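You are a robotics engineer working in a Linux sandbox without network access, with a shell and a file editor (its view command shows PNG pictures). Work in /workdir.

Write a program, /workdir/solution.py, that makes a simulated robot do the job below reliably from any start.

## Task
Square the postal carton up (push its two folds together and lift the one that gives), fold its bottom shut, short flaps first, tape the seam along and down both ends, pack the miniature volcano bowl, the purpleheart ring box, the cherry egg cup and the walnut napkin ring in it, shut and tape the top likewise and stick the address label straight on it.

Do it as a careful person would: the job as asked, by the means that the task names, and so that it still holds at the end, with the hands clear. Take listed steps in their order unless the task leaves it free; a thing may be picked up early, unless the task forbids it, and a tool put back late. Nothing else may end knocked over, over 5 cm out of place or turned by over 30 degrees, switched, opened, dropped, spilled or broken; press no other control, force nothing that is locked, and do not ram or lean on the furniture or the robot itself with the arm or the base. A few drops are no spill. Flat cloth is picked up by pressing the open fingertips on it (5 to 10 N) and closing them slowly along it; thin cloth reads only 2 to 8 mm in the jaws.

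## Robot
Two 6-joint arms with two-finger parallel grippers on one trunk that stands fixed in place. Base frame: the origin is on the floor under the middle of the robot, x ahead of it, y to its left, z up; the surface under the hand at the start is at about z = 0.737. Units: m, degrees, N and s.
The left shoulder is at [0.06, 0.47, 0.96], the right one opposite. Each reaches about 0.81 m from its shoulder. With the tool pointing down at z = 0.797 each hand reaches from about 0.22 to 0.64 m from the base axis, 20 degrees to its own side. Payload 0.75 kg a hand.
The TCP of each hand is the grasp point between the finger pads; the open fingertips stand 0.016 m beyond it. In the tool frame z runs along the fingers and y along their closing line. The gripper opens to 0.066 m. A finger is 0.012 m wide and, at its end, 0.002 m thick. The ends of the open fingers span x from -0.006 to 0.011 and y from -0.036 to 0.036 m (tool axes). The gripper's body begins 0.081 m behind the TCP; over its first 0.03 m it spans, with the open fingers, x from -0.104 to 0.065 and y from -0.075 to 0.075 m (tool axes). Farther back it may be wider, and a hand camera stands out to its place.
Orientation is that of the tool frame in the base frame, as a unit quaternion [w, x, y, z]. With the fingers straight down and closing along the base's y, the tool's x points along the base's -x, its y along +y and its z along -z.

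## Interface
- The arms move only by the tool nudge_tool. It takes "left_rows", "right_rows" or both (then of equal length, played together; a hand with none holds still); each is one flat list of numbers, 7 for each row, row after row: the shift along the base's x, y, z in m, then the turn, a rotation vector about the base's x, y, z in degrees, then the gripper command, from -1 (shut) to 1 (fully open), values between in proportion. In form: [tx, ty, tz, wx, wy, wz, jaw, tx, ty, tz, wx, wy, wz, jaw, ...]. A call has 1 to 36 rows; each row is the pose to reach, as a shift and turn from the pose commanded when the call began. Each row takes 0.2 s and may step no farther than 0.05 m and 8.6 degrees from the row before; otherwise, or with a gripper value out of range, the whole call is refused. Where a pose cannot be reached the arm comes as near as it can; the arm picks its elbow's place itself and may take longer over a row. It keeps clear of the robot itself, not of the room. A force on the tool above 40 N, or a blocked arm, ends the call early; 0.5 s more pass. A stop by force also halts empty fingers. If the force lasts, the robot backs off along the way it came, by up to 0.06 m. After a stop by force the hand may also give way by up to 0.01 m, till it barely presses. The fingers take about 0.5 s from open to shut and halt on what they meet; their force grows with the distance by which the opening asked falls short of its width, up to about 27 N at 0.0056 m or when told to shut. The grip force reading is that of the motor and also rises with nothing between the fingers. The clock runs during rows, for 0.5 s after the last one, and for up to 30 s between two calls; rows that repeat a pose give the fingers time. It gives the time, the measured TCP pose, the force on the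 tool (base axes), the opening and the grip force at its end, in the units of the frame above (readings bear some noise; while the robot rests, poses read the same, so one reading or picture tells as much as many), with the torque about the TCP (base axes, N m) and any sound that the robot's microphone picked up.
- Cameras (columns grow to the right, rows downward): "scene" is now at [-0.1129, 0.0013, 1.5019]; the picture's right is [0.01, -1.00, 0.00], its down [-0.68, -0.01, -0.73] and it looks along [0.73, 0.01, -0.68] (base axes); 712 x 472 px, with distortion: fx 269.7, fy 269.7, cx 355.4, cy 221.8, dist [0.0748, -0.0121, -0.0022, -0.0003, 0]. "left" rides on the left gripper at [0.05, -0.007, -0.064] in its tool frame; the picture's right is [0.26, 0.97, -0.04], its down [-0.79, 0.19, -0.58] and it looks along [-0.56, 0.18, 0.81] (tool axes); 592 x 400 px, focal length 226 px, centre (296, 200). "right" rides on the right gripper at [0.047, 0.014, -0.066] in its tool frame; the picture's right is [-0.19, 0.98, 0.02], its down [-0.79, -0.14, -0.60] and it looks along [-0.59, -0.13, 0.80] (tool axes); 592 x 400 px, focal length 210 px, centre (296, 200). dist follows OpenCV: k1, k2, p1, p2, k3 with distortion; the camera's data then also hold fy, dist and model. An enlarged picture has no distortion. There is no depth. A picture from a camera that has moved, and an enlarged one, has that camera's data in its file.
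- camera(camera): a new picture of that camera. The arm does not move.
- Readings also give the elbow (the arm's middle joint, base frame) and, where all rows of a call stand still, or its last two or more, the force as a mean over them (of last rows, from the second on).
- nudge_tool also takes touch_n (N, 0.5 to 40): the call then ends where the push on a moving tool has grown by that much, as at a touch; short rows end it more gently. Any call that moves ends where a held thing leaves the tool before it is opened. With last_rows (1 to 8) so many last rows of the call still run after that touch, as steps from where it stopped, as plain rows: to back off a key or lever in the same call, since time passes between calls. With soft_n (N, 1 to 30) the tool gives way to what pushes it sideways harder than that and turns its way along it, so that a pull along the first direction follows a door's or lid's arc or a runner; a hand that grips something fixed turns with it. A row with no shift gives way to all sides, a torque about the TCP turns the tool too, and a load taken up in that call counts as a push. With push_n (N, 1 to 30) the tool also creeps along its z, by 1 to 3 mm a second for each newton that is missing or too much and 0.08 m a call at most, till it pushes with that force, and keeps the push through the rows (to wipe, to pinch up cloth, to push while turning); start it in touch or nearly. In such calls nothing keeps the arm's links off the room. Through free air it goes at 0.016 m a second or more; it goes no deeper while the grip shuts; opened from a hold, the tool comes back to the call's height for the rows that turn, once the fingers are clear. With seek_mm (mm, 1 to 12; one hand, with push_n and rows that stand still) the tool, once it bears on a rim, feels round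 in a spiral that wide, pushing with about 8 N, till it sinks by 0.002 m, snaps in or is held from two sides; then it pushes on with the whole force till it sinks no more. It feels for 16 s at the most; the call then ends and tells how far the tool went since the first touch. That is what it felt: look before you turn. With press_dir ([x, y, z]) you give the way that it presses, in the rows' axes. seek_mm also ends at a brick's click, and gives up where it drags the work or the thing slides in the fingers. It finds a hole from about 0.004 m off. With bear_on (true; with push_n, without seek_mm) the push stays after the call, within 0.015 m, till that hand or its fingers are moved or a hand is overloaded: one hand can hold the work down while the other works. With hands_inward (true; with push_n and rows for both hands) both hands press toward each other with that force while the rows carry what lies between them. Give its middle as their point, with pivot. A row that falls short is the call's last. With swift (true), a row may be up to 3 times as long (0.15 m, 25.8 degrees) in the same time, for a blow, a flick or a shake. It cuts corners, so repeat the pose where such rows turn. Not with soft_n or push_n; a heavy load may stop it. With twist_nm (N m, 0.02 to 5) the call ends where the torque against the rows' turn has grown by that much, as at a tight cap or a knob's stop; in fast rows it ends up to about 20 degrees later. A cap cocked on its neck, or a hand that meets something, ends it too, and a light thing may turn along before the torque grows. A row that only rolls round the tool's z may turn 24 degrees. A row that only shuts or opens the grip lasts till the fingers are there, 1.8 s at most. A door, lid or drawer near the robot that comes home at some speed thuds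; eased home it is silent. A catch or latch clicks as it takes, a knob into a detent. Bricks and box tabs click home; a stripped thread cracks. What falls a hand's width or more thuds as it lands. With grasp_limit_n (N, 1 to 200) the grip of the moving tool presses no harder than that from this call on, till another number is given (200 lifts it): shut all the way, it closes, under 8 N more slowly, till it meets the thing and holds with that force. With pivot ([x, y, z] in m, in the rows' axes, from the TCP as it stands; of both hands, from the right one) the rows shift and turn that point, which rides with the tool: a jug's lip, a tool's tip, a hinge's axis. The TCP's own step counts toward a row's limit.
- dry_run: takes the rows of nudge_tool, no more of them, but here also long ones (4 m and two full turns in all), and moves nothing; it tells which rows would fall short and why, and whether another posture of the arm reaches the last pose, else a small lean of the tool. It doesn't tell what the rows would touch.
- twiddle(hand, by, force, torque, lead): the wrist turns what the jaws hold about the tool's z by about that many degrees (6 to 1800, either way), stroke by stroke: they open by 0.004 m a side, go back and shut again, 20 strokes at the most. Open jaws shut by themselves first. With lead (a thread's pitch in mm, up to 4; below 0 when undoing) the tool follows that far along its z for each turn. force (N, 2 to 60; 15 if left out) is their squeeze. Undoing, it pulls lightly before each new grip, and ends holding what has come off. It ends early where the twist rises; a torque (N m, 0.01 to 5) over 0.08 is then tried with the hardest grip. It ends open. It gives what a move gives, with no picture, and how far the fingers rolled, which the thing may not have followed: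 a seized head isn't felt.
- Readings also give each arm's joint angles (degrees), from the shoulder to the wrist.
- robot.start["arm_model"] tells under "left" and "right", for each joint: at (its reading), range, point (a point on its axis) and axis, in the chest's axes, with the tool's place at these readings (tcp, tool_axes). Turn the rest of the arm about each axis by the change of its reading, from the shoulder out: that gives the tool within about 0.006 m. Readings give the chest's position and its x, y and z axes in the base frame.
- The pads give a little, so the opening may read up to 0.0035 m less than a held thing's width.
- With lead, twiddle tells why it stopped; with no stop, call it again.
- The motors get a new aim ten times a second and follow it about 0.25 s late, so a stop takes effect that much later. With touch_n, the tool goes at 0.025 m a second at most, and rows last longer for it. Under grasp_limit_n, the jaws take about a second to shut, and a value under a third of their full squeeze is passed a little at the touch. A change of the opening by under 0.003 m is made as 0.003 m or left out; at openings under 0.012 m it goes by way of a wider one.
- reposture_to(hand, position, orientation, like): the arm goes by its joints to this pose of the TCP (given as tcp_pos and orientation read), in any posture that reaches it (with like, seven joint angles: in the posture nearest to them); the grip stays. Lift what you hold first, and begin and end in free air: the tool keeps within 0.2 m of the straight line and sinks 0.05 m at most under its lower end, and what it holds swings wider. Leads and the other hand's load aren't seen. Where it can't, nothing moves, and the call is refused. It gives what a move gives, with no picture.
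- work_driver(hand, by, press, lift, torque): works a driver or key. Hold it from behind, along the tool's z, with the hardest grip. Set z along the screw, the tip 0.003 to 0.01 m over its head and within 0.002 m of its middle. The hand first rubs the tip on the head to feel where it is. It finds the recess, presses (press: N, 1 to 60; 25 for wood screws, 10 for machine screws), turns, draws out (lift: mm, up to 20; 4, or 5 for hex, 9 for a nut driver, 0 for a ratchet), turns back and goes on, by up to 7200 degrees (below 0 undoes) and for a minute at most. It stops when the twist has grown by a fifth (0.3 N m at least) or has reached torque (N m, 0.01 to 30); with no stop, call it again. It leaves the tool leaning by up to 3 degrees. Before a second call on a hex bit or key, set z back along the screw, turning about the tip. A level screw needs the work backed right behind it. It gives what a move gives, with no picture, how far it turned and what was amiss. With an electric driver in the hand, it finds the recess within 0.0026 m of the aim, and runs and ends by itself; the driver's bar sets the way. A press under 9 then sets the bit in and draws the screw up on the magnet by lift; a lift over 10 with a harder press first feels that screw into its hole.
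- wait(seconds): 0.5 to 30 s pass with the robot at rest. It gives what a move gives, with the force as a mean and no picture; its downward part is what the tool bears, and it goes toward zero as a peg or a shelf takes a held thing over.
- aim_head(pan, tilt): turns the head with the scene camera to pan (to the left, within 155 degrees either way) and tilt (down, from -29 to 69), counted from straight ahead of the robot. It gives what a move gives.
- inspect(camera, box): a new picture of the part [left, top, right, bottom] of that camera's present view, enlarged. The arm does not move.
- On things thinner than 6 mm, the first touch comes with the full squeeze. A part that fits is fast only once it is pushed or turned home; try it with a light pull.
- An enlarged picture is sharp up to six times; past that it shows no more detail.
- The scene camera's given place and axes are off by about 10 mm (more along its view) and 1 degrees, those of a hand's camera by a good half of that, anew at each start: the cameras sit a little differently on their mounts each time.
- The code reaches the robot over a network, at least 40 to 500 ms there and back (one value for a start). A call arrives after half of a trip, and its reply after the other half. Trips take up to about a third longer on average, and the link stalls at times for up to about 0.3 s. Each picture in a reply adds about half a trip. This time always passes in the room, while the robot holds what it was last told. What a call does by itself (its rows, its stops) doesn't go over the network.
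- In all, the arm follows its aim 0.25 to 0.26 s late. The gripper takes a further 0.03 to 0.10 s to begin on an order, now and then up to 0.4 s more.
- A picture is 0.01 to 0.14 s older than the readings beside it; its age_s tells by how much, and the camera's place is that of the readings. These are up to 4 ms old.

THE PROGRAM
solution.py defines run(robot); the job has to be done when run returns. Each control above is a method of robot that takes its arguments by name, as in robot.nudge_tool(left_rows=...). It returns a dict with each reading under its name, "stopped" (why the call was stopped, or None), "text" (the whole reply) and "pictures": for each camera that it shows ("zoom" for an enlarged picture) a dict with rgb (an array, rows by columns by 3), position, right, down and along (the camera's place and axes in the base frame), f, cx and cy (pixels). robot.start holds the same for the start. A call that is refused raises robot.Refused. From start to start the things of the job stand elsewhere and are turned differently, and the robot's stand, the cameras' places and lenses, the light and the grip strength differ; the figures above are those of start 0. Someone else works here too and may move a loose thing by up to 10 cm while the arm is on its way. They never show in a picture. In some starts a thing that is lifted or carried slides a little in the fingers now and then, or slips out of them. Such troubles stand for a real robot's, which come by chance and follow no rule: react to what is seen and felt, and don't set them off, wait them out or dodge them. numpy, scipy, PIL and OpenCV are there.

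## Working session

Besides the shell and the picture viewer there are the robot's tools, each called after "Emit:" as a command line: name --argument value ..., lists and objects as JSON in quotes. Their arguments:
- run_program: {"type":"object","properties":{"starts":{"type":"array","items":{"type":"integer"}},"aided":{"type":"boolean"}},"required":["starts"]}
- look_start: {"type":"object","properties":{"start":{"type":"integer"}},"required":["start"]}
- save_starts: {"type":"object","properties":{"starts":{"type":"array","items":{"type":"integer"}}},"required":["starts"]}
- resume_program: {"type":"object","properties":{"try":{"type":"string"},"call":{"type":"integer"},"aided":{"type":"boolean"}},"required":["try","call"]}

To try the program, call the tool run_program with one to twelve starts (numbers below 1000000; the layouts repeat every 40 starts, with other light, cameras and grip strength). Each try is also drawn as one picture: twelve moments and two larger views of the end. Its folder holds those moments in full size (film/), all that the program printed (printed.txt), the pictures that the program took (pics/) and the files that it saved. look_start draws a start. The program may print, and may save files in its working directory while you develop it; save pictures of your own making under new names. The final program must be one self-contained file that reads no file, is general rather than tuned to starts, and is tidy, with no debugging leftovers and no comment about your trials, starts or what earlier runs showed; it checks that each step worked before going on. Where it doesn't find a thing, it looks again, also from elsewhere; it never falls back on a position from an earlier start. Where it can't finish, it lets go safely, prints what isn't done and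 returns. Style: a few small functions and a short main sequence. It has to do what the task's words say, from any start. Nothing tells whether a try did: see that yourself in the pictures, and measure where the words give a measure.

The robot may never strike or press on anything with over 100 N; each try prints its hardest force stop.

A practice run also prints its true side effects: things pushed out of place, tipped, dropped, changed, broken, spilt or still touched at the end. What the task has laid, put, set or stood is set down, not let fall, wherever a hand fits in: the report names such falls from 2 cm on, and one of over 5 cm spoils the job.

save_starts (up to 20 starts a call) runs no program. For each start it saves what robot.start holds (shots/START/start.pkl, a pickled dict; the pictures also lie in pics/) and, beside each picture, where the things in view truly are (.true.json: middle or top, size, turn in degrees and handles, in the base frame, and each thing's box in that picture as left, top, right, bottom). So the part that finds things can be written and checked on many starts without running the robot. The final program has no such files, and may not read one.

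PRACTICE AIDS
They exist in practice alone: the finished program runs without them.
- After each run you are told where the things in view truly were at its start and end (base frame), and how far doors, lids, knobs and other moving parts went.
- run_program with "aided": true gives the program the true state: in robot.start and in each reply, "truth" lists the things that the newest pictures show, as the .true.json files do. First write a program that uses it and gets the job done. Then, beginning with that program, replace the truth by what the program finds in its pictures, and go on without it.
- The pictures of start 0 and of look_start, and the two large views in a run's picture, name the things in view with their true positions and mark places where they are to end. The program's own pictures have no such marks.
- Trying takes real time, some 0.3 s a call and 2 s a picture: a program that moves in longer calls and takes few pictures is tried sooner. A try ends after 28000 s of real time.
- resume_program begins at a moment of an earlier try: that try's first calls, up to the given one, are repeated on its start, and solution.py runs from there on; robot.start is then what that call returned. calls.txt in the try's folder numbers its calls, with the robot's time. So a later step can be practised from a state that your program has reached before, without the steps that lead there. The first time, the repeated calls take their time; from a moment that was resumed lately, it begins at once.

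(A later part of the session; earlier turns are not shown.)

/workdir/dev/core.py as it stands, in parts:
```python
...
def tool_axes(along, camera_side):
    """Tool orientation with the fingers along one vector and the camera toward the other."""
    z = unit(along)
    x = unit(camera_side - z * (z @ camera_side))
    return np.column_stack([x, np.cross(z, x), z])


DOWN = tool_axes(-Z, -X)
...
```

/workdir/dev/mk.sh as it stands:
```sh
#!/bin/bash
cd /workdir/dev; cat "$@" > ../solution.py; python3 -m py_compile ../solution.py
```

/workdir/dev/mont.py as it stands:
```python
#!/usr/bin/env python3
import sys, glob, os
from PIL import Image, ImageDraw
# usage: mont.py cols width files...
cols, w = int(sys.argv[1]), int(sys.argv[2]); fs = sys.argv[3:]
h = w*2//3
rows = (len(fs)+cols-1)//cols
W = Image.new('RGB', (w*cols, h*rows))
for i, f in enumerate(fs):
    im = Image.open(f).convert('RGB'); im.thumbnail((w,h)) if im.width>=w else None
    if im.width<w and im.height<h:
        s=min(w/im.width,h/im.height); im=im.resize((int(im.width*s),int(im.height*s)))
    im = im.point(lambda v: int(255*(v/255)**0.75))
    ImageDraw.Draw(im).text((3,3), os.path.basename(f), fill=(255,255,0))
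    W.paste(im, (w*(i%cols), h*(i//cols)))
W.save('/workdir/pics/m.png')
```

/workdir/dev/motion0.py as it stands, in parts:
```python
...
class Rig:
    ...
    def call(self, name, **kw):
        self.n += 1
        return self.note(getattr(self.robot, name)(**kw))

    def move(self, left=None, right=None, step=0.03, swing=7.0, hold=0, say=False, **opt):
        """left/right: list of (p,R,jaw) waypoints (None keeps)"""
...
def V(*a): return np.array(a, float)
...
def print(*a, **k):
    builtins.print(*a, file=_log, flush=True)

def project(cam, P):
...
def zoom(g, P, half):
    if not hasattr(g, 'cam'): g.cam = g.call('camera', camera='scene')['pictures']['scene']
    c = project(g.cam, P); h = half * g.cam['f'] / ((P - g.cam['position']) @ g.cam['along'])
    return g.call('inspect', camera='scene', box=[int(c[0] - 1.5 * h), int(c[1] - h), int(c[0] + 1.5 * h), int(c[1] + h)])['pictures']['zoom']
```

View /workdir/pics/m.png

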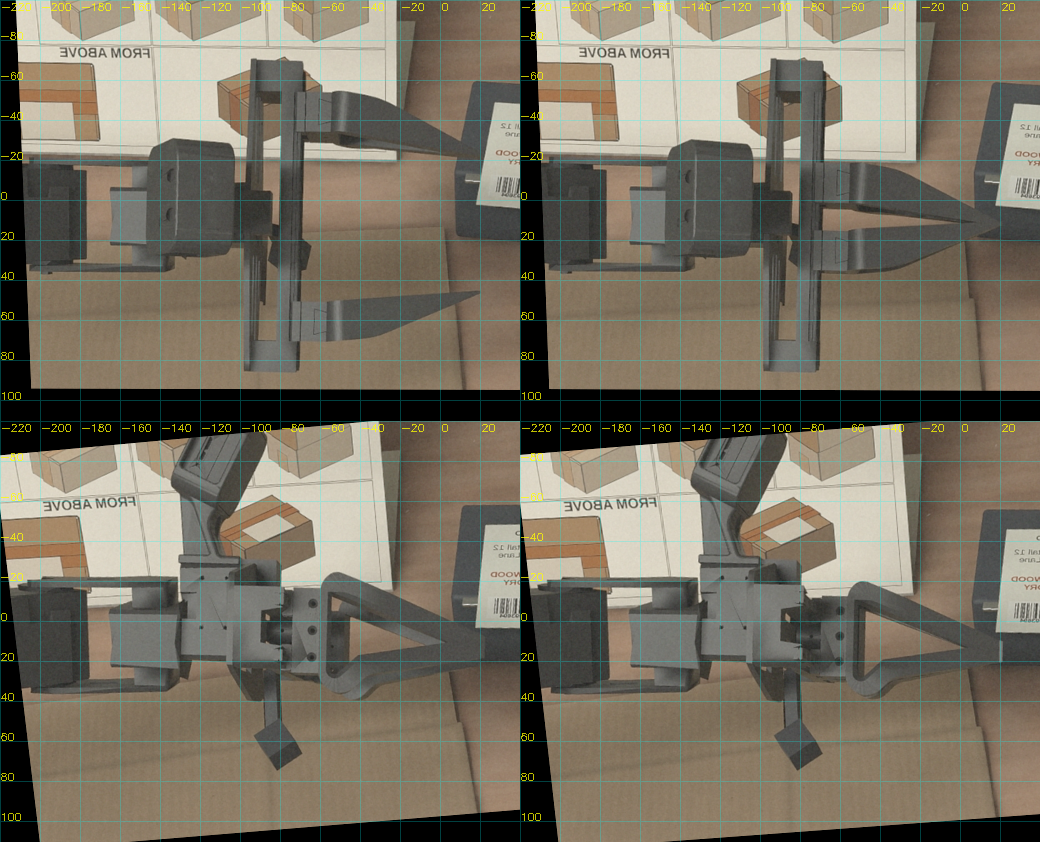

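View /workdir/pics/m2.png

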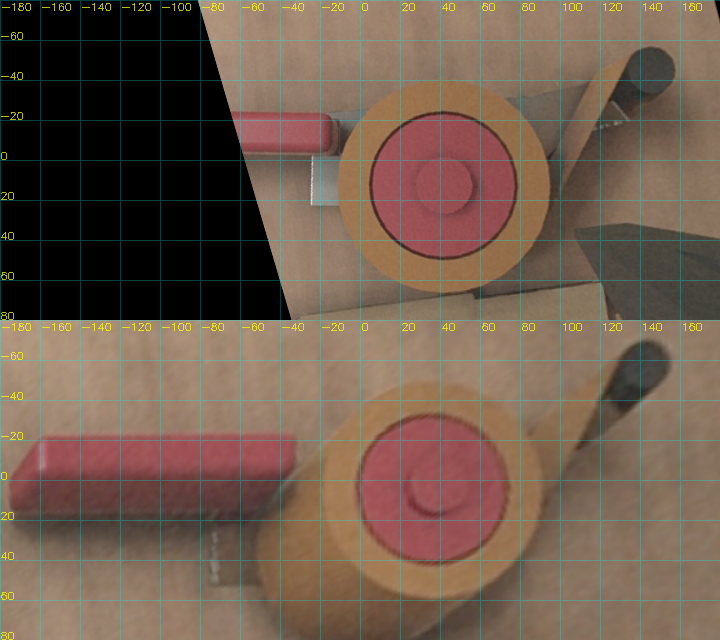

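```bash
cd /workdir/dev; cat >> motion0.py <<'EOF'
def snap(g, P=None, half=0.2, keys=('carton','wall','flap')):
    zoom(g, V(.45,-.13,.83) if P is None else P, half)
    out=[]
    for k,t in g.truth.items():
        if t['n']==g.n and any(s in k for s in keys):
            out.append(''.join(w[0] for w in k.split())+f":{t['now']:.0f}" if 'now' in t else f"{k} {t['centre']} yaw {t.get('yaw')} tilt {t.get('tilt')}")
    print('  T',g.n,' '.join(sorted(out)))
def dirv(deg): return V(np.cos(np.radians(deg)),np.sin(np.radians(deg)),0)
def lean(toward,deg): return -Z*np.cos(np.radians(deg))+toward*np.sin(np.radians(deg))
def tip(P,R,jaw=None): return (P-0.016*R[:,2],R,jaw)
EOF
cat > e2.py <<'EOF'
def run(robot):
    g = Rig(robot); T=0.737
    g.call('aim_head', pan=-10, tilt=50)
    c=V(.467,-.113,T); u=dirv(-94); v=dirv(-4)
    m=c+0.075*u
    g.move(left=(V(.4,.2,1.0), DOWN), right=tip(m+0.04*Z, DOWN), say=True)
    g.move(right=tip(m-0.02*Z, DOWN), touch_n=4, say=True)
    for h in (0.02,0.012,0.009,0.006,0.003,0,-.003):
        g.move(right=tip(m+h*Z, DOWN), say=True)
    snap(g)
    d=V(-.0,.04,0)
    g.move(right=tip(m+d-0.003*Z, DOWN), step=0.008, say=True)
    snap(g)
    g.move(right=tip(m+d+0.1*Z, DOWN), say=True)
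    t=g.truth['postal carton']; c=V(*t['centre'][:2],T); u=dirv(t['yaw']); v=np.cross(Z,u)
    RL=tool_axes(lean(u,35),-u); RR=tool_axes(lean(-u,20),u)
    a=c-0.105*u; b=c+0.105*u
    g.move(left=tip(a-0.015*u+0.08*Z,RL),right=tip(b+0.165*u+0.08*Z,RR),say=True)
    g.move(left=tip(a-0.015*u+0.02*Z,RL),right=tip(b+0.165*u+0.02*Z,RR),say=True)
    g.move(left=tip(a-0.015*u-0.02*Z,RL),touch_n=4,say=True)
    g.move(right=tip(b+0.165*u-0.02*Z,RR),touch_n=4,say=True)
    print(g.left.p+0.016*g.left.R[:,2], g.right.p+0.016*g.right.R[:,2])
    snap(g)
    g.call('camera',camera='right');g.call('camera',camera='left')
EOF
./mk.sh core.py motion0.py e2.py
```

```text
(no output)
```

Emit:
run_program --starts '[0]' --aided true

```text
start 0: the program ran to its end; ended at 30 s after 22 calls; force stops 1, the hardest at 42 N; side effects: pk gun is still touched; pk label is still touched; picture: runs/006_start0/film.png
truly, at the start (base frame, m): postal carton middle [0.467, -0.113, 0.739], turned -94.0 degrees; miniature volcano bowl middle [0.357, 0.158, 0.747], turned 10.0 degrees; postal carton inside top [0.423, -0.11, 0.816], turned -94.0 degrees; purpleheart ring box middle [0.351, 0.088, 0.756], turned 14.0 degrees; cherry egg cup middle [0.471, 0.107, 0.757], turned 139.0 degrees; walnut napkin ring middle [0.294, -0.045, 0.753], turned 65.0 degrees; address label middle [0.606, 0.053, 0.812], turned -82.0 degrees; jaw screw middle [0.425, 0.255, 0.771], turned 157.0 degrees; jaw screw middle [0.467, 0.237, 0.771], turned 157.0 degrees; jaw screw middle [0.509, 0.219, 0.771], turned 157.0 degrees; postal carton back bottom flap middle [0.369, -0.257, 0.748], turned to 0.0 degrees (shut 90.0, open 0.0); screw rack middle [0.509, 0.219, 0.756],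 turned -113.0 degrees; postal carton front bottom flap middle [0.379, -0.107, 0.739], turned to 0.0 degrees (shut 90.0, open 0.0); red hex key middle [0.601, 0.18, 0.794], turned -113.0 degrees; jaw screw middle [0.551, 0.201, 0.771], turned 157.0 degrees; postal carton left bottom flap middle [0.384, -0.077, 0.745], turned to 0.0 degrees (shut 90.0, open 0.0)
truly, at the end (base frame, m): postal carton middle [0.475, -0.105, 0.739], turned -94.0 degrees; miniature volcano bowl middle [0.357, 0.158, 0.747], turned 10.0 degrees; postal carton inside top [0.431, -0.102, 0.816], turned -94.0 degrees; purpleheart ring box middle [0.351, 0.088, 0.756], turned 14.0 degrees; cherry egg cup middle [0.471, 0.107, 0.757], turned 139.0 degrees; walnut napkin ring middle [0.294, -0.045, 0.753], turned 65.0 degrees; address label middle [0.606, 0.053, 0.812], turned -82.0 degrees; postal carton right wall middle [0.463, -0.285, 0.741], turned to 2.0 degrees (shut 90.0, open 0.0); red tape gun middle [0.452, -0.455, 0.766], turned 1.0 degrees; postal carton left wall middle [0.477, -0.075, 0.745], turned to 2.0 degrees (shut 90.0, open 0.0); postal carton back wall middle [0.465, -0.255, 0.748], turned to 178.0 degrees (shut 90.0, open 0.0); postal carton left bottom flap middle [0.393, -0.069, 0.745], turned to 0.0 degrees (shut 90.0, open 0.0); postal carton right bottom flap middle [0.378, -0.279, 0.741], turned to -0.0 degrees (shut 90.0, open 0.0); postal carton left top flap middle [0.562, -0.081, 0.745], turned to -0.1 degrees (shut 90.0, open 0.0); postal carton back top flap middle [0.553, -0.261, 0.748], turned to 0.0 degrees (shut 90.0, open 0.0); postal carton back bottom flap middle [0.376, -0.248, 0.748], turned to 0.0 degrees (shut 90.0, open 0.0)
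truly, parts that move: postal carton back bottom flap turns from 90 (shut) to 0 (open) degrees: 0 at the start, 0 to 0 on the way, 0 at the end; postal carton front bottom flap turns from 90 (shut) to 0 (open) degrees: 0 at the start, 0 to 0 on the way, 0 at the end; postal carton left bottom flap turns from 90 (shut) to 0 (open) degrees: 0 at the start, 0 to 0 on the way, 0 at the end; postal carton back wall turns from 90 (shut) to 0 (open) degrees: 178 at the start, 178 to 178 on the way, 178 at the end; postal carton left wall turns from 90 (shut) to 0 (open) degrees: 2 at the start, 2 to 2 on the way, 2 at the end; postal carton back top flap turns from 90 (shut) to 0 (open) degrees: 0 at the start, 0 to 0 on the way, 0 at the end; postal carton front top flap turns from 90 (shut) to 0 (open) degrees: 0 at the start, 0 to 0 on the way, 0 at the end; postal carton left top flap turns from 90 (shut) to 0 (open) degrees: 0 at the start, -0.1 to 0 on the way, -0.1 at the end
```

```bash
cd /workdir; cat > dev/last.sh <<'EOF'
#!/bin/bash
# usage: last.sh [cols] [width]
cd /workdir; d=$(ls -d runs/* | sort -V | tail -1); echo $d; cat $d/log.txt; tail -5 $d/printed.txt
dev/mont.py ${1:-3} ${2:-480} $(ls $d/pics/*.png | grep -v -e '/000_' -e _scene | sort -V)
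EOF
chmod +x dev/last.sh; dev/last.sh
```

```text
runs/006_start0
  [2] l p[0.3989 0.1989 0.9912] err[-1.1 -1.1 -8.8] rot[ 0.9  1.1 -0.3] F[-1.  -0.4 -2.7] gap0.066 q[39. 16.  0. 81.  0. 84. 38.]
  [2] r p[ 0.4559 -0.1918  0.7961] err[-5.9 -4.   3.1] rot[-0.   0.5 -0. ] F[-5.4 -2.5  0.6] gap0.066 q[35. 38.  0. 84.  0. 58. 35.]
  ! 3 stopped in row 2 (right hand): the force on the tool changed by as much as was asked; the commanded pose now lies on the row's line, as far along as the tool got ["stopped in row 2 (right hand): the force on the tool changed by as much as was asked; the commanded pose now lies on the row's line, as far along as the tool got"]
  [3] r p[ 0.458  -0.1903  0.7671] err[0. 0. 0.] rot[0. 0. 0.] F[-1.3 -0.6  1.4] gap0.066 q[35. 42.  0. 84.  0. 54. 35.]
  [4] r p[ 0.4603 -0.191   0.7712] err[-1.5 -3.2 -1.8] rot[-0.3  0.2  0. ] F[-3.3 -3.7 -0.2] gap0.066 q[35. 42.  0. 83. -0. 55. 35.]
  [5] r p[ 0.4623 -0.19    0.7685] err[ 0.5 -2.2  3.5] rot[-0.2 -0.1 -0. ] F[-4.1 -2.9  1.2] gap0.066 q[35. 42.  0. 83. -0. 55. 35.]
  [6] r p[ 0.4623 -0.1896  0.7675] err[ 0.5 -1.8  5.5] rot[-0.1 -0.2 -0. ] F[-5.1 -4.   5.7] gap0.0658 q[35. 42.  0. 83. -0. 54. 35.]
  [7] r p[ 0.4631 -0.1888  0.7673] err[ 1.3 -1.   8.3] rot[ 0.  -0.5 -0. ] F[-6.4 -6.1 10.9] gap0.0655 q[35. 42.  0. 83. -0. 54. 35.]
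  [8] r p[ 0.4639 -0.1884  0.7672] err[ 2.1 -0.6 11.2] rot[ 0.1 -0.5 -0. ] F[-6.2 -5.5 12. ] gap0.0654 q[35. 42.  0. 83. -0. 54. 35.]
  [9] r p[ 0.4643 -0.1879  0.7672] err[ 2.5 -0.1 14.2] rot[ 0.3 -0.8  0. ] F[-6.9 -5.7 16.2] gap0.0653 q[35. 42.  0. 83. -0. 54. 35.]
  [10] r p[ 0.4651 -0.1874  0.7669] err[ 3.3  0.4 16.9] rot[ 0.3 -0.9  0. ] F[-7.6 -7.  19.7] gap0.065 q[35. 42.  0. 83. -0. 54. 35.]
  T 12 bbf:0 btf:0 bw:178 fbf:0 ftf:0 lbf:0 ltf:0 lw:2 postal carton [0.471, -0.11, 0.739] yaw -94.0 tilt 0 rbf:-0
  ! 13 stopped in row 6 (right hand): the force on the tool passed its limit at 42 N (the readings are from after the stop); the commanded pose is now the measured one ['stops so far: 1, the hardest at 42 N', 'stopped in row 6 (right hand): the force on the tool passed its limit at 42 N (the readings are from after the stop); the commanded pose is now the measured one']
  [13] r p[ 0.4734 -0.1739  0.7675] err[0. 0. 0.] rot[0. 0. 0.] F[5.6 5.4 1.7] gap0.066 q[36. 46.  0. 77. -1. 58. 37.]
  T 14 bbf:0 btf:0 bw:178 fbf:0 ftf:0 lbf:0 ltf:-0 lw:2 postal carton [0.475, -0.106, 0.739] yaw -94.0 tilt 0 rbf:-0
  ! 15 None ['stops so far: 1, the hardest at 42 N']
  [15] r p[ 0.4575 -0.1571  0.8399] err[ -4.3  -9.3 -13.1] rot[-1.3  1.4  0.3] F[-0.7 -0.7 -3. ] gap0.066 q[38. 39.  0. 73. -0. 69. 38.]
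  ! 16 None ['stops so far: 1, the hardest at 42 N']
  [16] l p[0.4762 0.0256 0.8175] err[ -7.8   1.7 -12.6] rot[ 1.5  0.7 -0.4] F[-6.6  5.1  1.2] gap0.066 q[ 38.  50.   0.  64.  36.  52. -75.]
  [16] r p[ 0.4563 -0.3797  0.837 ] err[0.5 0.1 5. ] rot[0.5 1.4 0.2] F[0.5 0.5 0.1] gap0.066 q[   3.   22.    0.  108.   26.   52. -100.]
  ! 17 None ['stops so far: 1, the hardest at 42 N']
  [17] l p[0.4768 0.0243 0.7632] err[-7.2  0.4 -6.9] rot[ 1.2  0.3 -0.7] F[-7.5  5.5  6.2] gap0.066 q[ 38.  56.   0.  64.  39.  48. -81.]
  [17] r p[ 0.4672 -0.3708  0.8017] err[11.4  9.  29.7] rot[ 1.7 -2.1  1.2] F[-5.6  3.1 25.3] gap0.0658 q[   4.   27.    0.  109.   31.   44. -107.]
  ! 18 stopped in row 1 (left hand): the force on the tool changed by as much as was asked; the commanded pose now lies on the row's line, as far along as the tool got ['stops so far: 1, the hardest at 42 N', "stopped in row 1 (left hand): the force on the tool changed by as much as was asked; the commanded pose now lies on the row's line, as far along as the tool got"]
  [18] l p[0.4802 0.0217 0.763 ] err[0. 0. 0.] rot[0. 0. 0.] F[ 2.5 -1.5  1.5] gap0.066 q[ 38.  56.   0.  63.  40.  47. -81.]
  ! 19 stopped in row 2 (right hand): the force on the tool changed by as much as was asked; the commanded pose now lies on the row's line, as far along as the tool got ['stops so far: 1, the hardest at 42 N', "stopped in row 2 (right hand): the force on the tool changed by as much as was asked; the commanded pose now lies on the row's line, as far along as the tool got"]
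  [19] r p[ 0.4699 -0.3671  0.7691] err[0. 0. 0.] rot[0. 0. 0.] F[ 1.2  1.1 -0.8] gap0.066 q[   4.   32.    0.  109.   35.   40. -111.]
[0.4796 0.0126 0.7498] [ 0.4708 -0.3611  0.7543]
  T 20 bbf:0 btf:0 bw:178 fbf:0 lbf:0 ltf:-0 lw:2 postal carton [0.475, -0.105, 0.739] yaw -94.0 tilt 0 rbf:-0
```

View /workdir/pics/m.png

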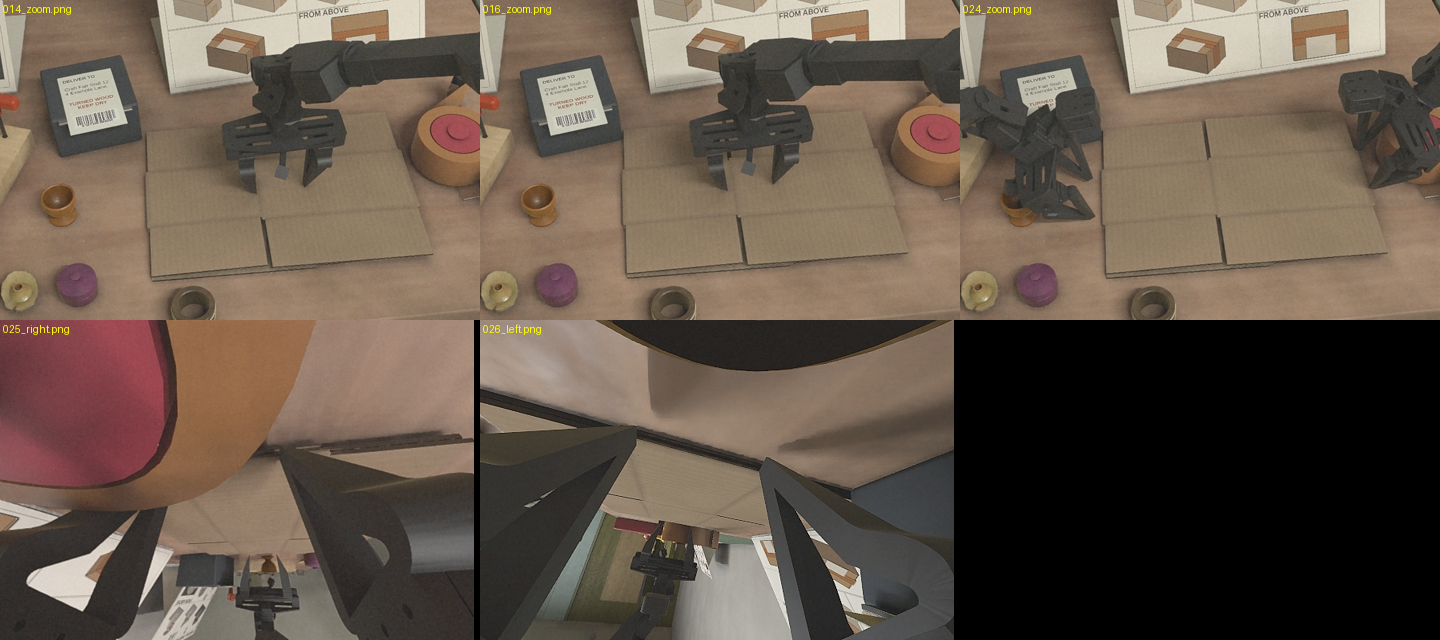

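```bash
cd /workdir/dev; cat > e3.py <<'EOF'
import pickle
def run(robot):
    g = Rig(robot); data=[]
    def mv(**k):
        r=g.move(**k)
        data.append(dict(r={a:b for a,b in r.items() if a!='pictures'},aim={a.side:(a.aim_p,a.aim_R) for a in (g.left,g.right)}))
    def pic(box):
        r=g.call('inspect',camera='scene',box=box); data.append(dict(pic=r['pictures']['zoom'],pose={a.side:(a.p,a.R,a.gap) for a in (g.left,g.right)}))
    g.call('aim_head', pan=-10, tilt=52)
    mv(left=[(g.left.p*V(1,1,0)+1.1*Z,DOWN),(V(.25,.5,1.1), DOWN)], right=[(g.right.p*V(1,1,0)+1.1*Z,DOWN),(V(.25,-.62,1.1), DOWN)])
    pic([200,120,530,340])
    pic([250,160,400,300]); pic([350,160,500,300])
    for x,y,z in ((.33,-.02,.9),(.5,-.02,.9),(.5,-.22,.9),(.33,-.22,.9),(.35,-.1,1.1)):
        mv(left=(V(x,y+.08,z),tool_axes(lean(-Y,35),-X)),right=(V(x,y-.08,z),tool_axes(lean(Y,25),-X)))
        c=project(data[1]['pic'],V(x,y,z)); k=data[1]['pic']
        s=robot.start['pictures']['scene']; c=(c-[k['cx'],k['cy']])*s['f']/k['f']+[s['cx'],s['cy']]
        pic([int(c[0]-75),int(c[1]-50),int(c[0]+75),int(c[1]+50)])
    rng=np.random.default_rng(int(g.left.force[0]*1000)%1000)
    for i in range(8):
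        w={}
        for a,s in ((g.left,1),(g.right,-1)):
            w[a.side]=(V(.38,.27*s,1.03)+rng.uniform(-.09,.09,3),Rot.from_rotvec(rng.uniform(-.4,.4,3)).as_matrix()@tool_axes(lean(-Y*s,20),-X))
        mv(**w,step=[.04,.01][i%2])
        mv(left=(None,),right=(None,),hold=3)
        mv(**{a.side:(a.aim_p+rng.uniform(-.01,.01,3),) for a in (g.left,g.right)})
    pickle.dump(dict(data=data,truth=g.truth,start=robot.start),open('data.pkl','wb'))
EOF
./mk.sh core.py motion0.py e3.py
```

```text
(no output)
```

Emit:
run_program --starts '[1,2,3,4,5,6,7,8,11,13,15,18]' --aided true

```text
start 1: the program ran to its end; ended at 58 s after 39 calls; force stops 0; side effects: none; picture: runs/007_start1/film.png
truly, at the start (base frame, m): postal carton middle [0.474, -0.067, 0.744], turned -71.0 degrees; miniature volcano bowl middle [0.301, 0.241, 0.752], turned -43.0 degrees; postal carton inside top [0.432, -0.081, 0.821], turned -71.0 degrees; purpleheart ring box middle [0.323, 0.156, 0.764], turned -64.0 degrees; cherry egg cup middle [0.391, 0.23, 0.762], turned -84.0 degrees; walnut napkin ring middle [0.425, 0.111, 0.758], turned -93.0 degrees; address label middle [0.564, 0.174, 0.818], turned -98.0 degrees; postal carton left bottom flap middle [0.384, -0.066, 0.751], turned to 0.0 degrees (shut 90.0, open 0.0); postal carton front bottom flap middle [0.39, -0.096, 0.744], turned to 0.0 degrees (shut 90.0, open 0.0); postal carton left wall middle [0.464, -0.038, 0.751], turned to 2.0 degrees (shut 90.0, open 0.0); postal carton back bottom flap middle [0.44, -0.237, 0.753], turned to 0.0 degrees (shut 90.0, open 0.0); jaw screw middle [0.352, 0.354, 0.776], turned 170.0 degrees; jaw screw middle [0.397, 0.346, 0.776], turned 170.0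 degrees; postal carton back wall middle [0.523, -0.208, 0.753], turned to 178.0 degrees (shut 90.0, open 0.0); postal carton left top flap middle [0.544, -0.01, 0.751], turned to 0.0 degrees (shut 90.0, open 0.0); red hex key middle [0.541, 0.32, 0.799], turned -100.0 degrees
truly, at the end (base frame, m): postal carton middle [0.474, -0.067, 0.744], turned -71.0 degrees; miniature volcano bowl middle [0.301, 0.241, 0.752], turned -43.0 degrees; postal carton inside top [0.432, -0.081, 0.821], turned -71.0 degrees; purpleheart ring box middle [0.323, 0.156, 0.764], turned -64.0 degrees; cherry egg cup middle [0.391, 0.23, 0.762], turned -84.0 degrees; walnut napkin ring middle [0.425, 0.111, 0.758], turned -93.0 degrees; address label middle [0.564, 0.174, 0.818], turned -98.0 degrees; jaw screw middle [0.352, 0.354, 0.776], turned 170.0 degrees; jaw screw middle [0.397, 0.346, 0.776], turned 170.0 degrees; jaw screw middle [0.443, 0.337, 0.776], turned 170.0 degrees; screw rack middle [0.443, 0.337, 0.761], turned -100.0 degrees; red hex key middle [0.541, 0.32, 0.799], turned -100.0 degrees; dovetail jaw middle [0.415, 0.542, 0.756], turned 11.0 degrees; dovetail jaw middle [0.32, 0.596, 0.756], turned 93.0 degrees; postal carton back bottom flap middle [0.44, -0.237, 0.753], turned to 0.0 degrees (shut 90.0, open 0.0); postal carton back wall middle [0.523, -0.208, 0.753], turned to 178.0 degrees (shut 90.0, open 0.0)
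truly, parts that move: postal carton left bottom flap turns from 90 (shut) to 0 (open) degrees: 0 at the start, 0 to 0 on the way, 0 at the end; postal carton front bottom flap turns from 90 (shut) to 0 (open) degrees: 0 at the start, 0 to 0 on the way, 0 at the end; postal carton left wall turns from 90 (shut) to 0 (open) degrees: 2 at the start, 2 to 2 on the way, 2 at the end; postal carton back bottom flap turns from 90 (shut) to 0 (open) degrees: 0 at the start, 0 to 0 on the way, 0 at the end; postal carton back wall turns from 90 (shut) to 0 (open) degrees: 178 at the start, 178 to 178 on the way, 178 at the end; postal carton left top flap turns from 90 (shut) to 0 (open) degrees: 0 at the start, 0 to 0 on the way, 0 at the end; postal carton right bottom flap turns from 90 (shut) to 0 (open) degrees: -0 at the start, -0 to -0 on the way, -0 at the end; postal carton front top flap turns from 90 (shut) to 0 (open) degrees: 0 at the start, 0 to 0 on the way, 0 at the end

start 2: the program ran to its end; ended at 68 s after 39 calls; force stops 0; side effects: none; picture: runs/007_start2/film.png
truly, at the start (base frame, m): postal carton middle [0.393, -0.05, 0.733], turned -85.0 degrees; miniature volcano bowl middle [0.38, 0.093, 0.743], turned 91.0 degrees; postal carton inside top [0.348, -0.053, 0.81], turned -85.0 degrees; purpleheart ring box middle [0.287, 0.197, 0.753], turned 43.0 degrees; cherry egg cup middle [0.319, 0.107, 0.752], turned 112.0 degrees; walnut napkin ring middle [0.352, 0.182, 0.747], turned -61.0 degrees; address label middle [0.532, 0.149, 0.807], turned -113.0 degrees; postal carton back bottom flap middle [0.316, -0.206, 0.742], turned to 0.0 degrees (shut 90.0, open 0.0); postal carton front bottom flap middle [0.304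, -0.057, 0.733], turned to 0.0 degrees (shut 90.0, open 0.0); postal carton left bottom flap middle [0.305, -0.026, 0.74], turned to 0.0 degrees (shut 90.0, open 0.0); postal carton back wall middle [0.405, -0.199, 0.742], turned to 178.0 degrees (shut 90.0, open 0.0); postal carton left wall middle [0.39, -0.019, 0.74], turned to 2.0 degrees (shut 90.0, open 0.0); postal carton back top flap middle [0.493, -0.192, 0.742], turned to 0.0 degrees (shut 90.0, open 0.0); postal carton front top flap middle [0.481, -0.042, 0.733], turned to 0.0 degrees (shut 90.0, open 0.0); postal carton left top flap middle [0.475, -0.013, 0.74], turned to 0.0 degrees (shut 90.0, open 0.0); jaw screw middle [0.333, 0.316, 0.766], turned -169.0 degrees
truly, at the end (base frame, m): postal carton middle [0.393, -0.05, 0.733], turned -85.0 degrees; miniature volcano bowl middle [0.38, 0.093, 0.743], turned 91.0 degrees; postal carton inside top [0.348, -0.053, 0.81], turned -85.0 degrees; purpleheart ring box middle [0.287, 0.197, 0.753], turned 43.0 degrees; cherry egg cup middle [0.319, 0.107, 0.752], turned 112.0 degrees; walnut napkin ring middle [0.352, 0.182, 0.747], turned -61.0 degrees; address label middle [0.532, 0.149, 0.807], turned -113.0 degrees; jaw screw middle [0.333, 0.316, 0.766], turned -169.0 degrees; jaw screw middle [0.378, 0.324, 0.766], turned -169.0 degrees; red hex key middle [0.521, 0.351, 0.789], turned -79.0 degrees; postal carton back bottom flap middle [0.316, -0.206, 0.742], turned to 0.0 degrees (shut 90.0, open 0.0); jaw screw middle [0.423, 0.333, 0.766], turned -169.0 degrees; postal carton back wall middle [0.405, -0.199, 0.742], turned to 178.0 degrees (shut 90.0, open 0.0); jaw screw middle [0.468, 0.341, 0.766], turned -169.0 degrees; screw rack middle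 [0.423, 0.333, 0.75], turned -79.0 degrees; red tape gun middle [0.488, -0.384, 0.761], turned 50.0 degrees
truly, parts that move: postal carton back bottom flap turns from 90 (shut) to 0 (open) degrees: 0 at the start, 0 to 0 on the way, 0 at the end; postal carton front bottom flap turns from 90 (shut) to 0 (open) degrees: 0 at the start, 0 to 0 on the way, 0 at the end; postal carton left bottom flap turns from 90 (shut) to 0 (open) degrees: 0 at the start, 0 to 0 on the way, 0 at the end; postal carton back wall turns from 90 (shut) to 0 (open) degrees: 178 at the start, 178 to 178 on the way, 178 at the end; postal carton left wall turns from 90 (shut) to 0 (open) degrees: 2 at the start, 2 to 2 on the way, 2 at the end; postal carton back top flap turns from 90 (shut) to 0 (open) degrees: 0 at the start, 0 to 0 on the way, 0 at the end; postal carton front top flap turns from 90 (shut) to 0 (open) degrees: 0 at the start, 0 to 0 on the way, 0 at the end; postal carton left top flap turns from 90 (shut) to 0 (open) degrees: 0 at the start, 0 to 0 on the way, 0 at the end

start 3: the program ran to its end; ended at 46 s after 39 calls; force stops 0; side effects: none; picture: runs/007_start3/film.png
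truly, at the start (base frame, m): postal carton middle [0.425, -0.178, 0.744], turned -74.0 degrees; miniature volcano bowl middle [0.326, 0.137, 0.753], turned 116.0 degrees; postal carton inside top [0.382, -0.191, 0.821], turned -74.0 degrees; purpleheart ring box middle [0.481, 0.022, 0.762], turned -69.0 degrees; cherry egg cup middle [0.405, 0.125, 0.762], turned -72.0 degrees; walnut napkin ring middle [0.384, -0.013, 0.758], turned -74.0 degrees; address label middle [0.57, 0.014, 0.817], turned -90.0 degrees; postal carton back wall middle [0.467, -0.322, 0.753], turned to 178.0 degrees (shut 90.0, open 0.0); postal carton back bottom flap middle [0.382, -0.347, 0.753], turned to 0.0 degrees (shut 90.0, open 0.0); postal carton front bottom flap middle [0.339, -0.203, 0.744], turned to 0.0 degrees (shut 90.0, open 0.0); postal carton left wall middle [0.416, -0.149, 0.75], turned to 2.0 degrees (shut 90.0, open 0.0); postal carton left bottom flap middle [0.335, -0.173, 0.75], turned to 0.0 degrees (shut 90.0, open 0.0); jaw screw middle [0.365, 0.219, 0.776], turned 173.0 degrees; postal carton back top flap middle [0.552, -0.297, 0.753], turned to 0.0 degrees (shut 90.0, open 0.0); jaw screw middle [0.41, 0.213, 0.776], turned 173.0 degrees; postal carton front top flap middle [0.51, -0.153, 0.744], turned to 0.0 degrees (shut 90.0, open 0.0)
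truly, at the end (base frame, m): postal carton middle [0.425, -0.178, 0.744], turned -74.0 degrees; miniature volcano bowl middle [0.326, 0.137, 0.753], turned 116.0 degrees; postal carton inside top [0.382, -0.191, 0.821], turned -74.0 degrees; purpleheart ring box middle [0.481, 0.022, 0.762], turned -69.0 degrees; cherry egg cup middle [0.405, 0.125, 0.762], turned -72.0 degrees; walnut napkin ring middle [0.384, -0.013, 0.758], turned -74.0 degrees; address label middle [0.57, 0.014, 0.817], turned -90.0 degrees; dovetail jaw middle [0.352, 0.503, 0.756], turned 111.0 degrees; dovetail jaw middle [0.357, 0.405, 0.756], turned 26.0 degrees; dovetail jaw middle [0.55, 0.529, 0.756], turned 60.0 degrees; jaw screw middle [0.365, 0.219, 0.776], turned 173.0 degrees
truly, parts that move: postal carton back wall turns from 90 (shut) to 0 (open) degrees: 178 at the start, 178 to 178 on the way, 178 at the end; postal carton back bottom flap turns from 90 (shut) to 0 (open) degrees: 0 at the start, 0 to 0 on the way, 0 at the end; postal carton front bottom flap turns from 90 (shut) to 0 (open) degrees: 0 at the start, 0 to 0 on the way, 0 at the end; postal carton left wall turns from 90 (shut) to 0 (open) degrees: 2 at the start, 2 to 2 on the way, 2 at the end; postal carton left bottom flap turns from 90 (shut) to 0 (open) degrees: 0 at the start, 0 to 0 on the way, 0 at the end; postal carton back top flap turns from 90 (shut) to 0 (open) degrees: 0 at the start, 0 to 0 on the way, 0 at the end; postal carton front top flap turns from 90 (shut) to 0 (open) degrees: 0 at the start, 0 to 0 on the way, 0 at the end; postal carton left top flap turns from 90 (shut) to 0 (open) degrees: 0 at the start, 0 to 0 on the way, 0 at the end

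start 4: the program ran to its end; ended at 71 s after 39 calls; force stops 0; side effects: none; picture: runs/007_start4/film.png
truly, at the start (base frame, m): postal carton middle [0.36, -0.157, 0.742], turned -87.0 degrees; miniature volcano bowl middle [0.427, 0.125, 0.752], turned -98.0 degrees; postal carton inside top [0.316, -0.159, 0.819], turned -87.0 degrees; purpleheart ring box middle [0.455, 0.048, 0.762], turned -19.0 degrees; cherry egg cup middle [0.503, 0.149, 0.759], turned 61.0 degrees; walnut napkin ring middle [0.312, -0.008, 0.757], turned 141.0 degrees; address label middle [0.61, 0.07, 0.816], turned -100.0 degrees; jaw screw middle [0.39, 0.246, 0.775], turned -177.0 degrees; jaw screw middle [0.436, 0.248, 0.775], turned -177.0 degrees; jaw screw middle [0.482, 0.251, 0.775], turned -177.0 degrees; screw rack middle [0.482, 0.251, 0.759], turned -87.0 degrees; jaw screw middle [0.528, 0.254, 0.775], turned -177.0 degrees; postal carton left bottom flap middle [0.274, -0.132, 0.749], turned to 0.0 degrees (shut 90.0, open 0.0); red hex key middle [0.581, 0.257, 0.798], turned -87.0 degrees; postal carton left wall middle [0.358, -0.127, 0.749], turned to 2.0 degrees (shut 90.0, open 0.0); postal carton front bottom flap middle [0.271, -0.162, 0.742], turned to 0.0 degrees (shut 90.0, open 0.0)
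truly, at the end (base frame, m): postal carton middle [0.36, -0.157, 0.742], turned -87.0 degrees; miniature volcano bowl middle [0.427, 0.125, 0.752], turned -98.0 degrees; postal carton inside top [0.316, -0.159, 0.819], turned -87.0 degrees; purpleheart ring box middle [0.455, 0.048, 0.762], turned -19.0 degrees; cherry egg cup middle [0.503, 0.149, 0.759], turned 61.0 degrees; walnut napkin ring middle [0.312, -0.008, 0.757], turned 141.0 degrees; address label middle [0.61, 0.07, 0.816], turned -100.0 degrees; dovetail jaw middle [0.423, 0.479, 0.754], turned -16.0 degrees; red hex key middle [0.581, 0.257, 0.798], turned -87.0 degrees; dovetail jaw middle [0.339, 0.509, 0.754], turned 47.0 degrees; dovetail jaw middle [0.479, 0.595, 0.754], turned 109.0 degrees; jaw screw middle [0.482, 0.251, 0.775], turned -177.0 degrees; jaw screw middle [0.436, 0.248, 0.775], turned -177.0 degrees; jaw screw middle [0.528, 0.254, 0.775], turned -177.0 degrees; jaw screw middle [0.39, 0.246, 0.775], turned -177.0 degrees; screw rack middle [0.482, 0.251, 0.759], turned -87.0 degrees
truly, parts that move: postal carton left bottom flap turns from 90 (shut) to 0 (open) degrees: 0 at the start, 0 to 0 on the way, 0 at the end; postal carton left wall turns from 90 (shut) to 0 (open) degrees: 2 at the start, 2 to 2 on the way, 2 at the end; postal carton front bottom flap turns from 90 (shut) to 0 (open) degrees: 0 at the start, 0 to 0 on the way, 0 at the end; postal carton left top flap turns from 90 (shut) to 0 (open) degrees: 0 at the start, 0 to 0 on the way, 0 at the end; postal carton front top flap turns from 90 (shut) to 0 (open) degrees: 0 at the start, 0 to 0 on the way, 0 at the end; postal carton back wall turns from 90 (shut) to 0 (open) degrees: 178 at the start,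 178 to 178 on the way, 178 at the end; postal carton back bottom flap turns from 90 (shut) to 0 (open) degrees: 0 at the start, 0 to 0 on the way, 0 at the end; postal carton back top flap turns from 90 (shut) to 0 (open) degrees: 0 at the start, 0 to 0 on the way, 0 at the end

start 5: the program ran to its end; ended at 71 s after 39 calls; force stops 0; side effects: none; picture: runs/007_start5/film.png
truly, at the start (base frame, m): postal carton middle [0.396, -0.035, 0.734], turned -73.0 degrees; miniature volcano bowl middle [0.499, 0.179, 0.743], turned -91.0 degrees; postal carton inside top [0.353, -0.048, 0.81], turned -73.0 degrees; purpleheart ring box middle [0.402, 0.139, 0.753], turned 153.0 degrees; cherry egg cup middle [0.471, 0.268, 0.753], turned 171.0 degrees; walnut napkin ring middle [0.358, 0.233, 0.748], turned 145.0 degrees; address label middle [0.616, 0.198, 0.807], turned -100.0 degrees; red hex key middle [0.52, 0.393, 0.789], turned -74.0 degrees; jaw screw middle [0.38, 0.352, 0.766], turned -164.0 degrees; jaw screw middle [0.424, 0.365, 0.766], turned -164.0 degrees; jaw screw middle [0.336, 0.339, 0.766], turned -164.0 degrees; jaw screw middle [0.468, 0.378, 0.766], turned -164.0 degrees; screw rack middle [0.424, 0.365, 0.75], turned -74.0 degrees; postal carton left bottom flap middle [0.306, -0.03, 0.74], turned to 0.0 degrees (shut 90.0, open 0.0); postal carton front bottom flap middle [0.311, -0.06, 0.734], turned to 0.0 degrees (shut 90.0, open 0.0); label feeder middle [0.641, 0.194, 0.769], turned -100.0 degrees
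truly, at the end (base frame, m): postal carton middle [0.396, -0.035, 0.734], turned -73.0 degrees; miniature volcano bowl middle [0.499, 0.179, 0.743], turned -91.0 degrees; postal carton inside top [0.353, -0.048, 0.81], turned -73.0 degrees; purpleheart ring box middle [0.402, 0.139, 0.753], turned 153.0 degrees; cherry egg cup middle [0.471, 0.268, 0.753], turned 171.0 degrees; walnut napkin ring middle [0.358, 0.233, 0.748], turned 145.0 degrees; address label middle [0.616, 0.198, 0.807], turned -100.0 degrees; jaw screw middle [0.336, 0.339, 0.766], turned -164.0 degrees; jaw screw middle [0.38, 0.352, 0.766], turned -164.0 degrees; jaw screw middle [0.424, 0.365, 0.766], turned -164.0 degrees; red hex key middle [0.52, 0.393, 0.789], turned -74.0 degrees; screw rack middle [0.424, 0.365, 0.75], turned -74.0 degrees; jaw screw middle [0.468, 0.378, 0.766], turned -164.0 degrees; dovetail jaw middle [0.428, 0.547, 0.745], turned -27.0 degrees; dovetail jaw middle [0.492, 0.629, 0.745], turned 90.0 degrees; red tape gun middle [0.461, -0.348, 0.761], turned 6.0 degrees
truly, parts that move: postal carton left bottom flap turns from 90 (shut) to 0 (open) degrees: 0 at the start, 0 to 0 on the way, 0 at the end; postal carton front bottom flap turns from 90 (shut) to 0 (open) degrees: 0 at the start, 0 to 0 on the way, 0 at the end; postal carton left wall turns from 90 (shut) to 0 (open) degrees: 2 at the start, 2 to 2 on the way, 2 at the end; postal carton back bottom flap turns from 90 (shut) to 0 (open) degrees: 0 at the start, 0 to 0 on the way, 0 at the end; postal carton back wall turns from 90 (shut) to 0 (open) degrees: 178 at the start, 178 to 178 on the way, 178 at the end; postal carton left top flap turns from 90 (shut) to 0 (open) degrees: 0 at the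 start, 0 to 0 on the way, 0 at the end; postal carton front top flap turns from 90 (shut) to 0 (open) degrees: 0 at the start, 0 to 0 on the way, 0 at the end; postal carton back top flap turns from 90 (shut) to 0 (open) degrees: 0 at the start, 0 to 0 on the way, 0 at the end

start 6: the program ran to its end; ended at 64 s after 39 calls; force stops 0; side effects: none; picture: runs/007_start6/film.png
truly, at the start (base frame, m): postal carton middle [0.479, -0.125, 0.744], turned -95.0 degrees; miniature volcano bowl middle [0.376, 0.147, 0.752], turned 165.0 degrees; postal carton inside top [0.434, -0.122, 0.821], turned -95.0 degrees; purpleheart ring box middle [0.394, 0.03, 0.762], turned 65.0 degrees; cherry egg cup middle [0.481, 0.003, 0.761], turned -99.0 degrees; walnut napkin ring middle [0.478, 0.109, 0.759], turned -178.0 degrees; address label middle [0.615, 0.064, 0.817], turned -95.0 degrees; jaw screw middle [0.467, 0.268, 0.776], turned -174.0 degrees; jaw screw middle [0.512, 0.273, 0.776], turned -174.0 degrees; postal carton back bottom flap middle [0.378, -0.268, 0.753], turned to 0.0 degrees (shut 90.0, open 0.0); screw rack middle [0.558, 0.277, 0.761], turned -84.0 degrees; postal carton front bottom flap middle [0.39, -0.118, 0.744], turned to 0.0 degrees (shut 90.0, open 0.0); postal carton back wall middle [0.467, -0.275, 0.753], turned to 178.0 degrees (shut 90.0, open 0.0); postal carton left bottom flap middle [0.397, -0.088, 0.75], turned to 0.0 degrees (shut 90.0, open 0.0); red hex key middle [0.658, 0.287, 0.799], turned -84.0 degrees; label feeder middle [0.641, 0.062, 0.78], turned -95.0 degrees
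truly, at the end (base frame, m): postal carton middle [0.479, -0.125, 0.744], turned -95.0 degrees; miniature volcano bowl middle [0.376, 0.147, 0.752], turned 165.0 degrees; postal carton inside top [0.434, -0.122, 0.821], turned -95.0 degrees; purpleheart ring box middle [0.394, 0.03, 0.762], turned 65.0 degrees; cherry egg cup middle [0.481, 0.003, 0.761], turned -99.0 degrees; walnut napkin ring middle [0.478, 0.109, 0.759], turned -178.0 degrees; address label middle [0.615, 0.064, 0.817], turned -95.0 degrees; jaw screw middle [0.467, 0.268, 0.776], turned -174.0 degrees; dovetail jaw middle [0.401, 0.435, 0.756], turned -32.0 degrees; jaw screw middle [0.512, 0.273, 0.776], turned -174.0 degrees; postal carton back wall middle [0.467, -0.275, 0.753], turned to 178.0 degrees (shut 90.0, open 0.0); postal carton left wall middle [0.481, -0.095, 0.75], turned to 2.0 degrees (shut 90.0, open 0.0); postal carton back bottom flap middle [0.378, -0.268, 0.753], turned to 0.0 degrees (shut 90.0, open 0.0); postal carton front bottom flap middle [0.39, -0.118, 0.744], turned to 0.0 degrees (shut 90.0, open 0.0); postal carton left bottom flap middle [0.397, -0.088, 0.75], turned to 0.0 degrees (shut 90.0, open 0.0); postal carton back top flap middle [0.555, -0.282, 0.753], turned to 0.0 degrees (shut 90.0, open 0.0)
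truly, parts that move: postal carton back bottom flap turns from 90 (shut) to 0 (open) degrees: 0 at the start, 0 to 0 on the way, 0 at the end; postal carton front bottom flap turns from 90 (shut) to 0 (open) degrees: 0 at the start, 0 to 0 on the way, 0 at the end; postal carton back wall turns from 90 (shut) to 0 (open) degrees: 178 at the start, 178 to 178 on the way, 178 at the end; postal carton left bottom flap turns from 90 (shut) to 0 (open) degrees: 0 at the start, 0 to 0 on the way, 0 at the end; postal carton left wall turns from 90 (shut) to 0 (open) degrees: 2 at the start, 2 to 2 on the way, 2 at the end; postal carton right bottom flap turns from 90 (shut) to 0 (open) degrees: -0 at the start, -0 to -0 on the way, -0 at the end; postal carton left top flap turns from 90 (shut) to 0 (open) degrees: 0 at the start, 0 to 0 on the way, 0 at the end; postal carton front top flap turns from 90 (shut) to 0 (open) degrees: 0 at the start, 0 to 0 on the way, 0 at the end

start 7: the program ran to its end; ended at 74 s after 39 calls; force stops 0; side effects: none; picture: runs/007_start7/film.png
truly, at the start (base frame, m): postal carton middle [0.473, -0.124, 0.737], turned -75.0 degrees; miniature volcano bowl middle [0.461, 0.034, 0.746], turned -83.0 degrees; postal carton inside top [0.43, -0.135, 0.814], turned -75.0 degrees; purpleheart ring box middle [0.295, 0.096, 0.756], turned -143.0 degrees; cherry egg cup middle [0.355, 0.146, 0.755], turned -115.0 degrees; walnut napkin ring middle [0.392, 0.043, 0.751], turned 124.0 degrees; address label middle [0.576, 0.11, 0.81], turned -76.0 degrees; jaw screw middle [0.359, 0.239, 0.769], turned -163.0 degrees; postal carton front bottom flap middle [0.387, -0.146, 0.737], turned to 0.0 degrees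 (shut 90.0, open 0.0); postal carton back bottom flap middle [0.426, -0.291, 0.746], turned to 0.0 degrees (shut 90.0, open 0.0); postal carton left bottom flap middle [0.384, -0.116, 0.743], turned to 0.0 degrees (shut 90.0, open 0.0); jaw screw middle [0.403, 0.252, 0.769], turned -163.0 degrees; jaw screw middle [0.446, 0.266, 0.769], turned -163.0 degrees; postal carton back wall middle [0.512, -0.268, 0.746], turned to 178.0 degrees (shut 90.0, open 0.0); postal carton left wall middle [0.466, -0.094, 0.743], turned to 2.0 degrees (shut 90.0, open 0.0); screw rack middle [0.446, 0.266, 0.754], turned -73.0 degrees
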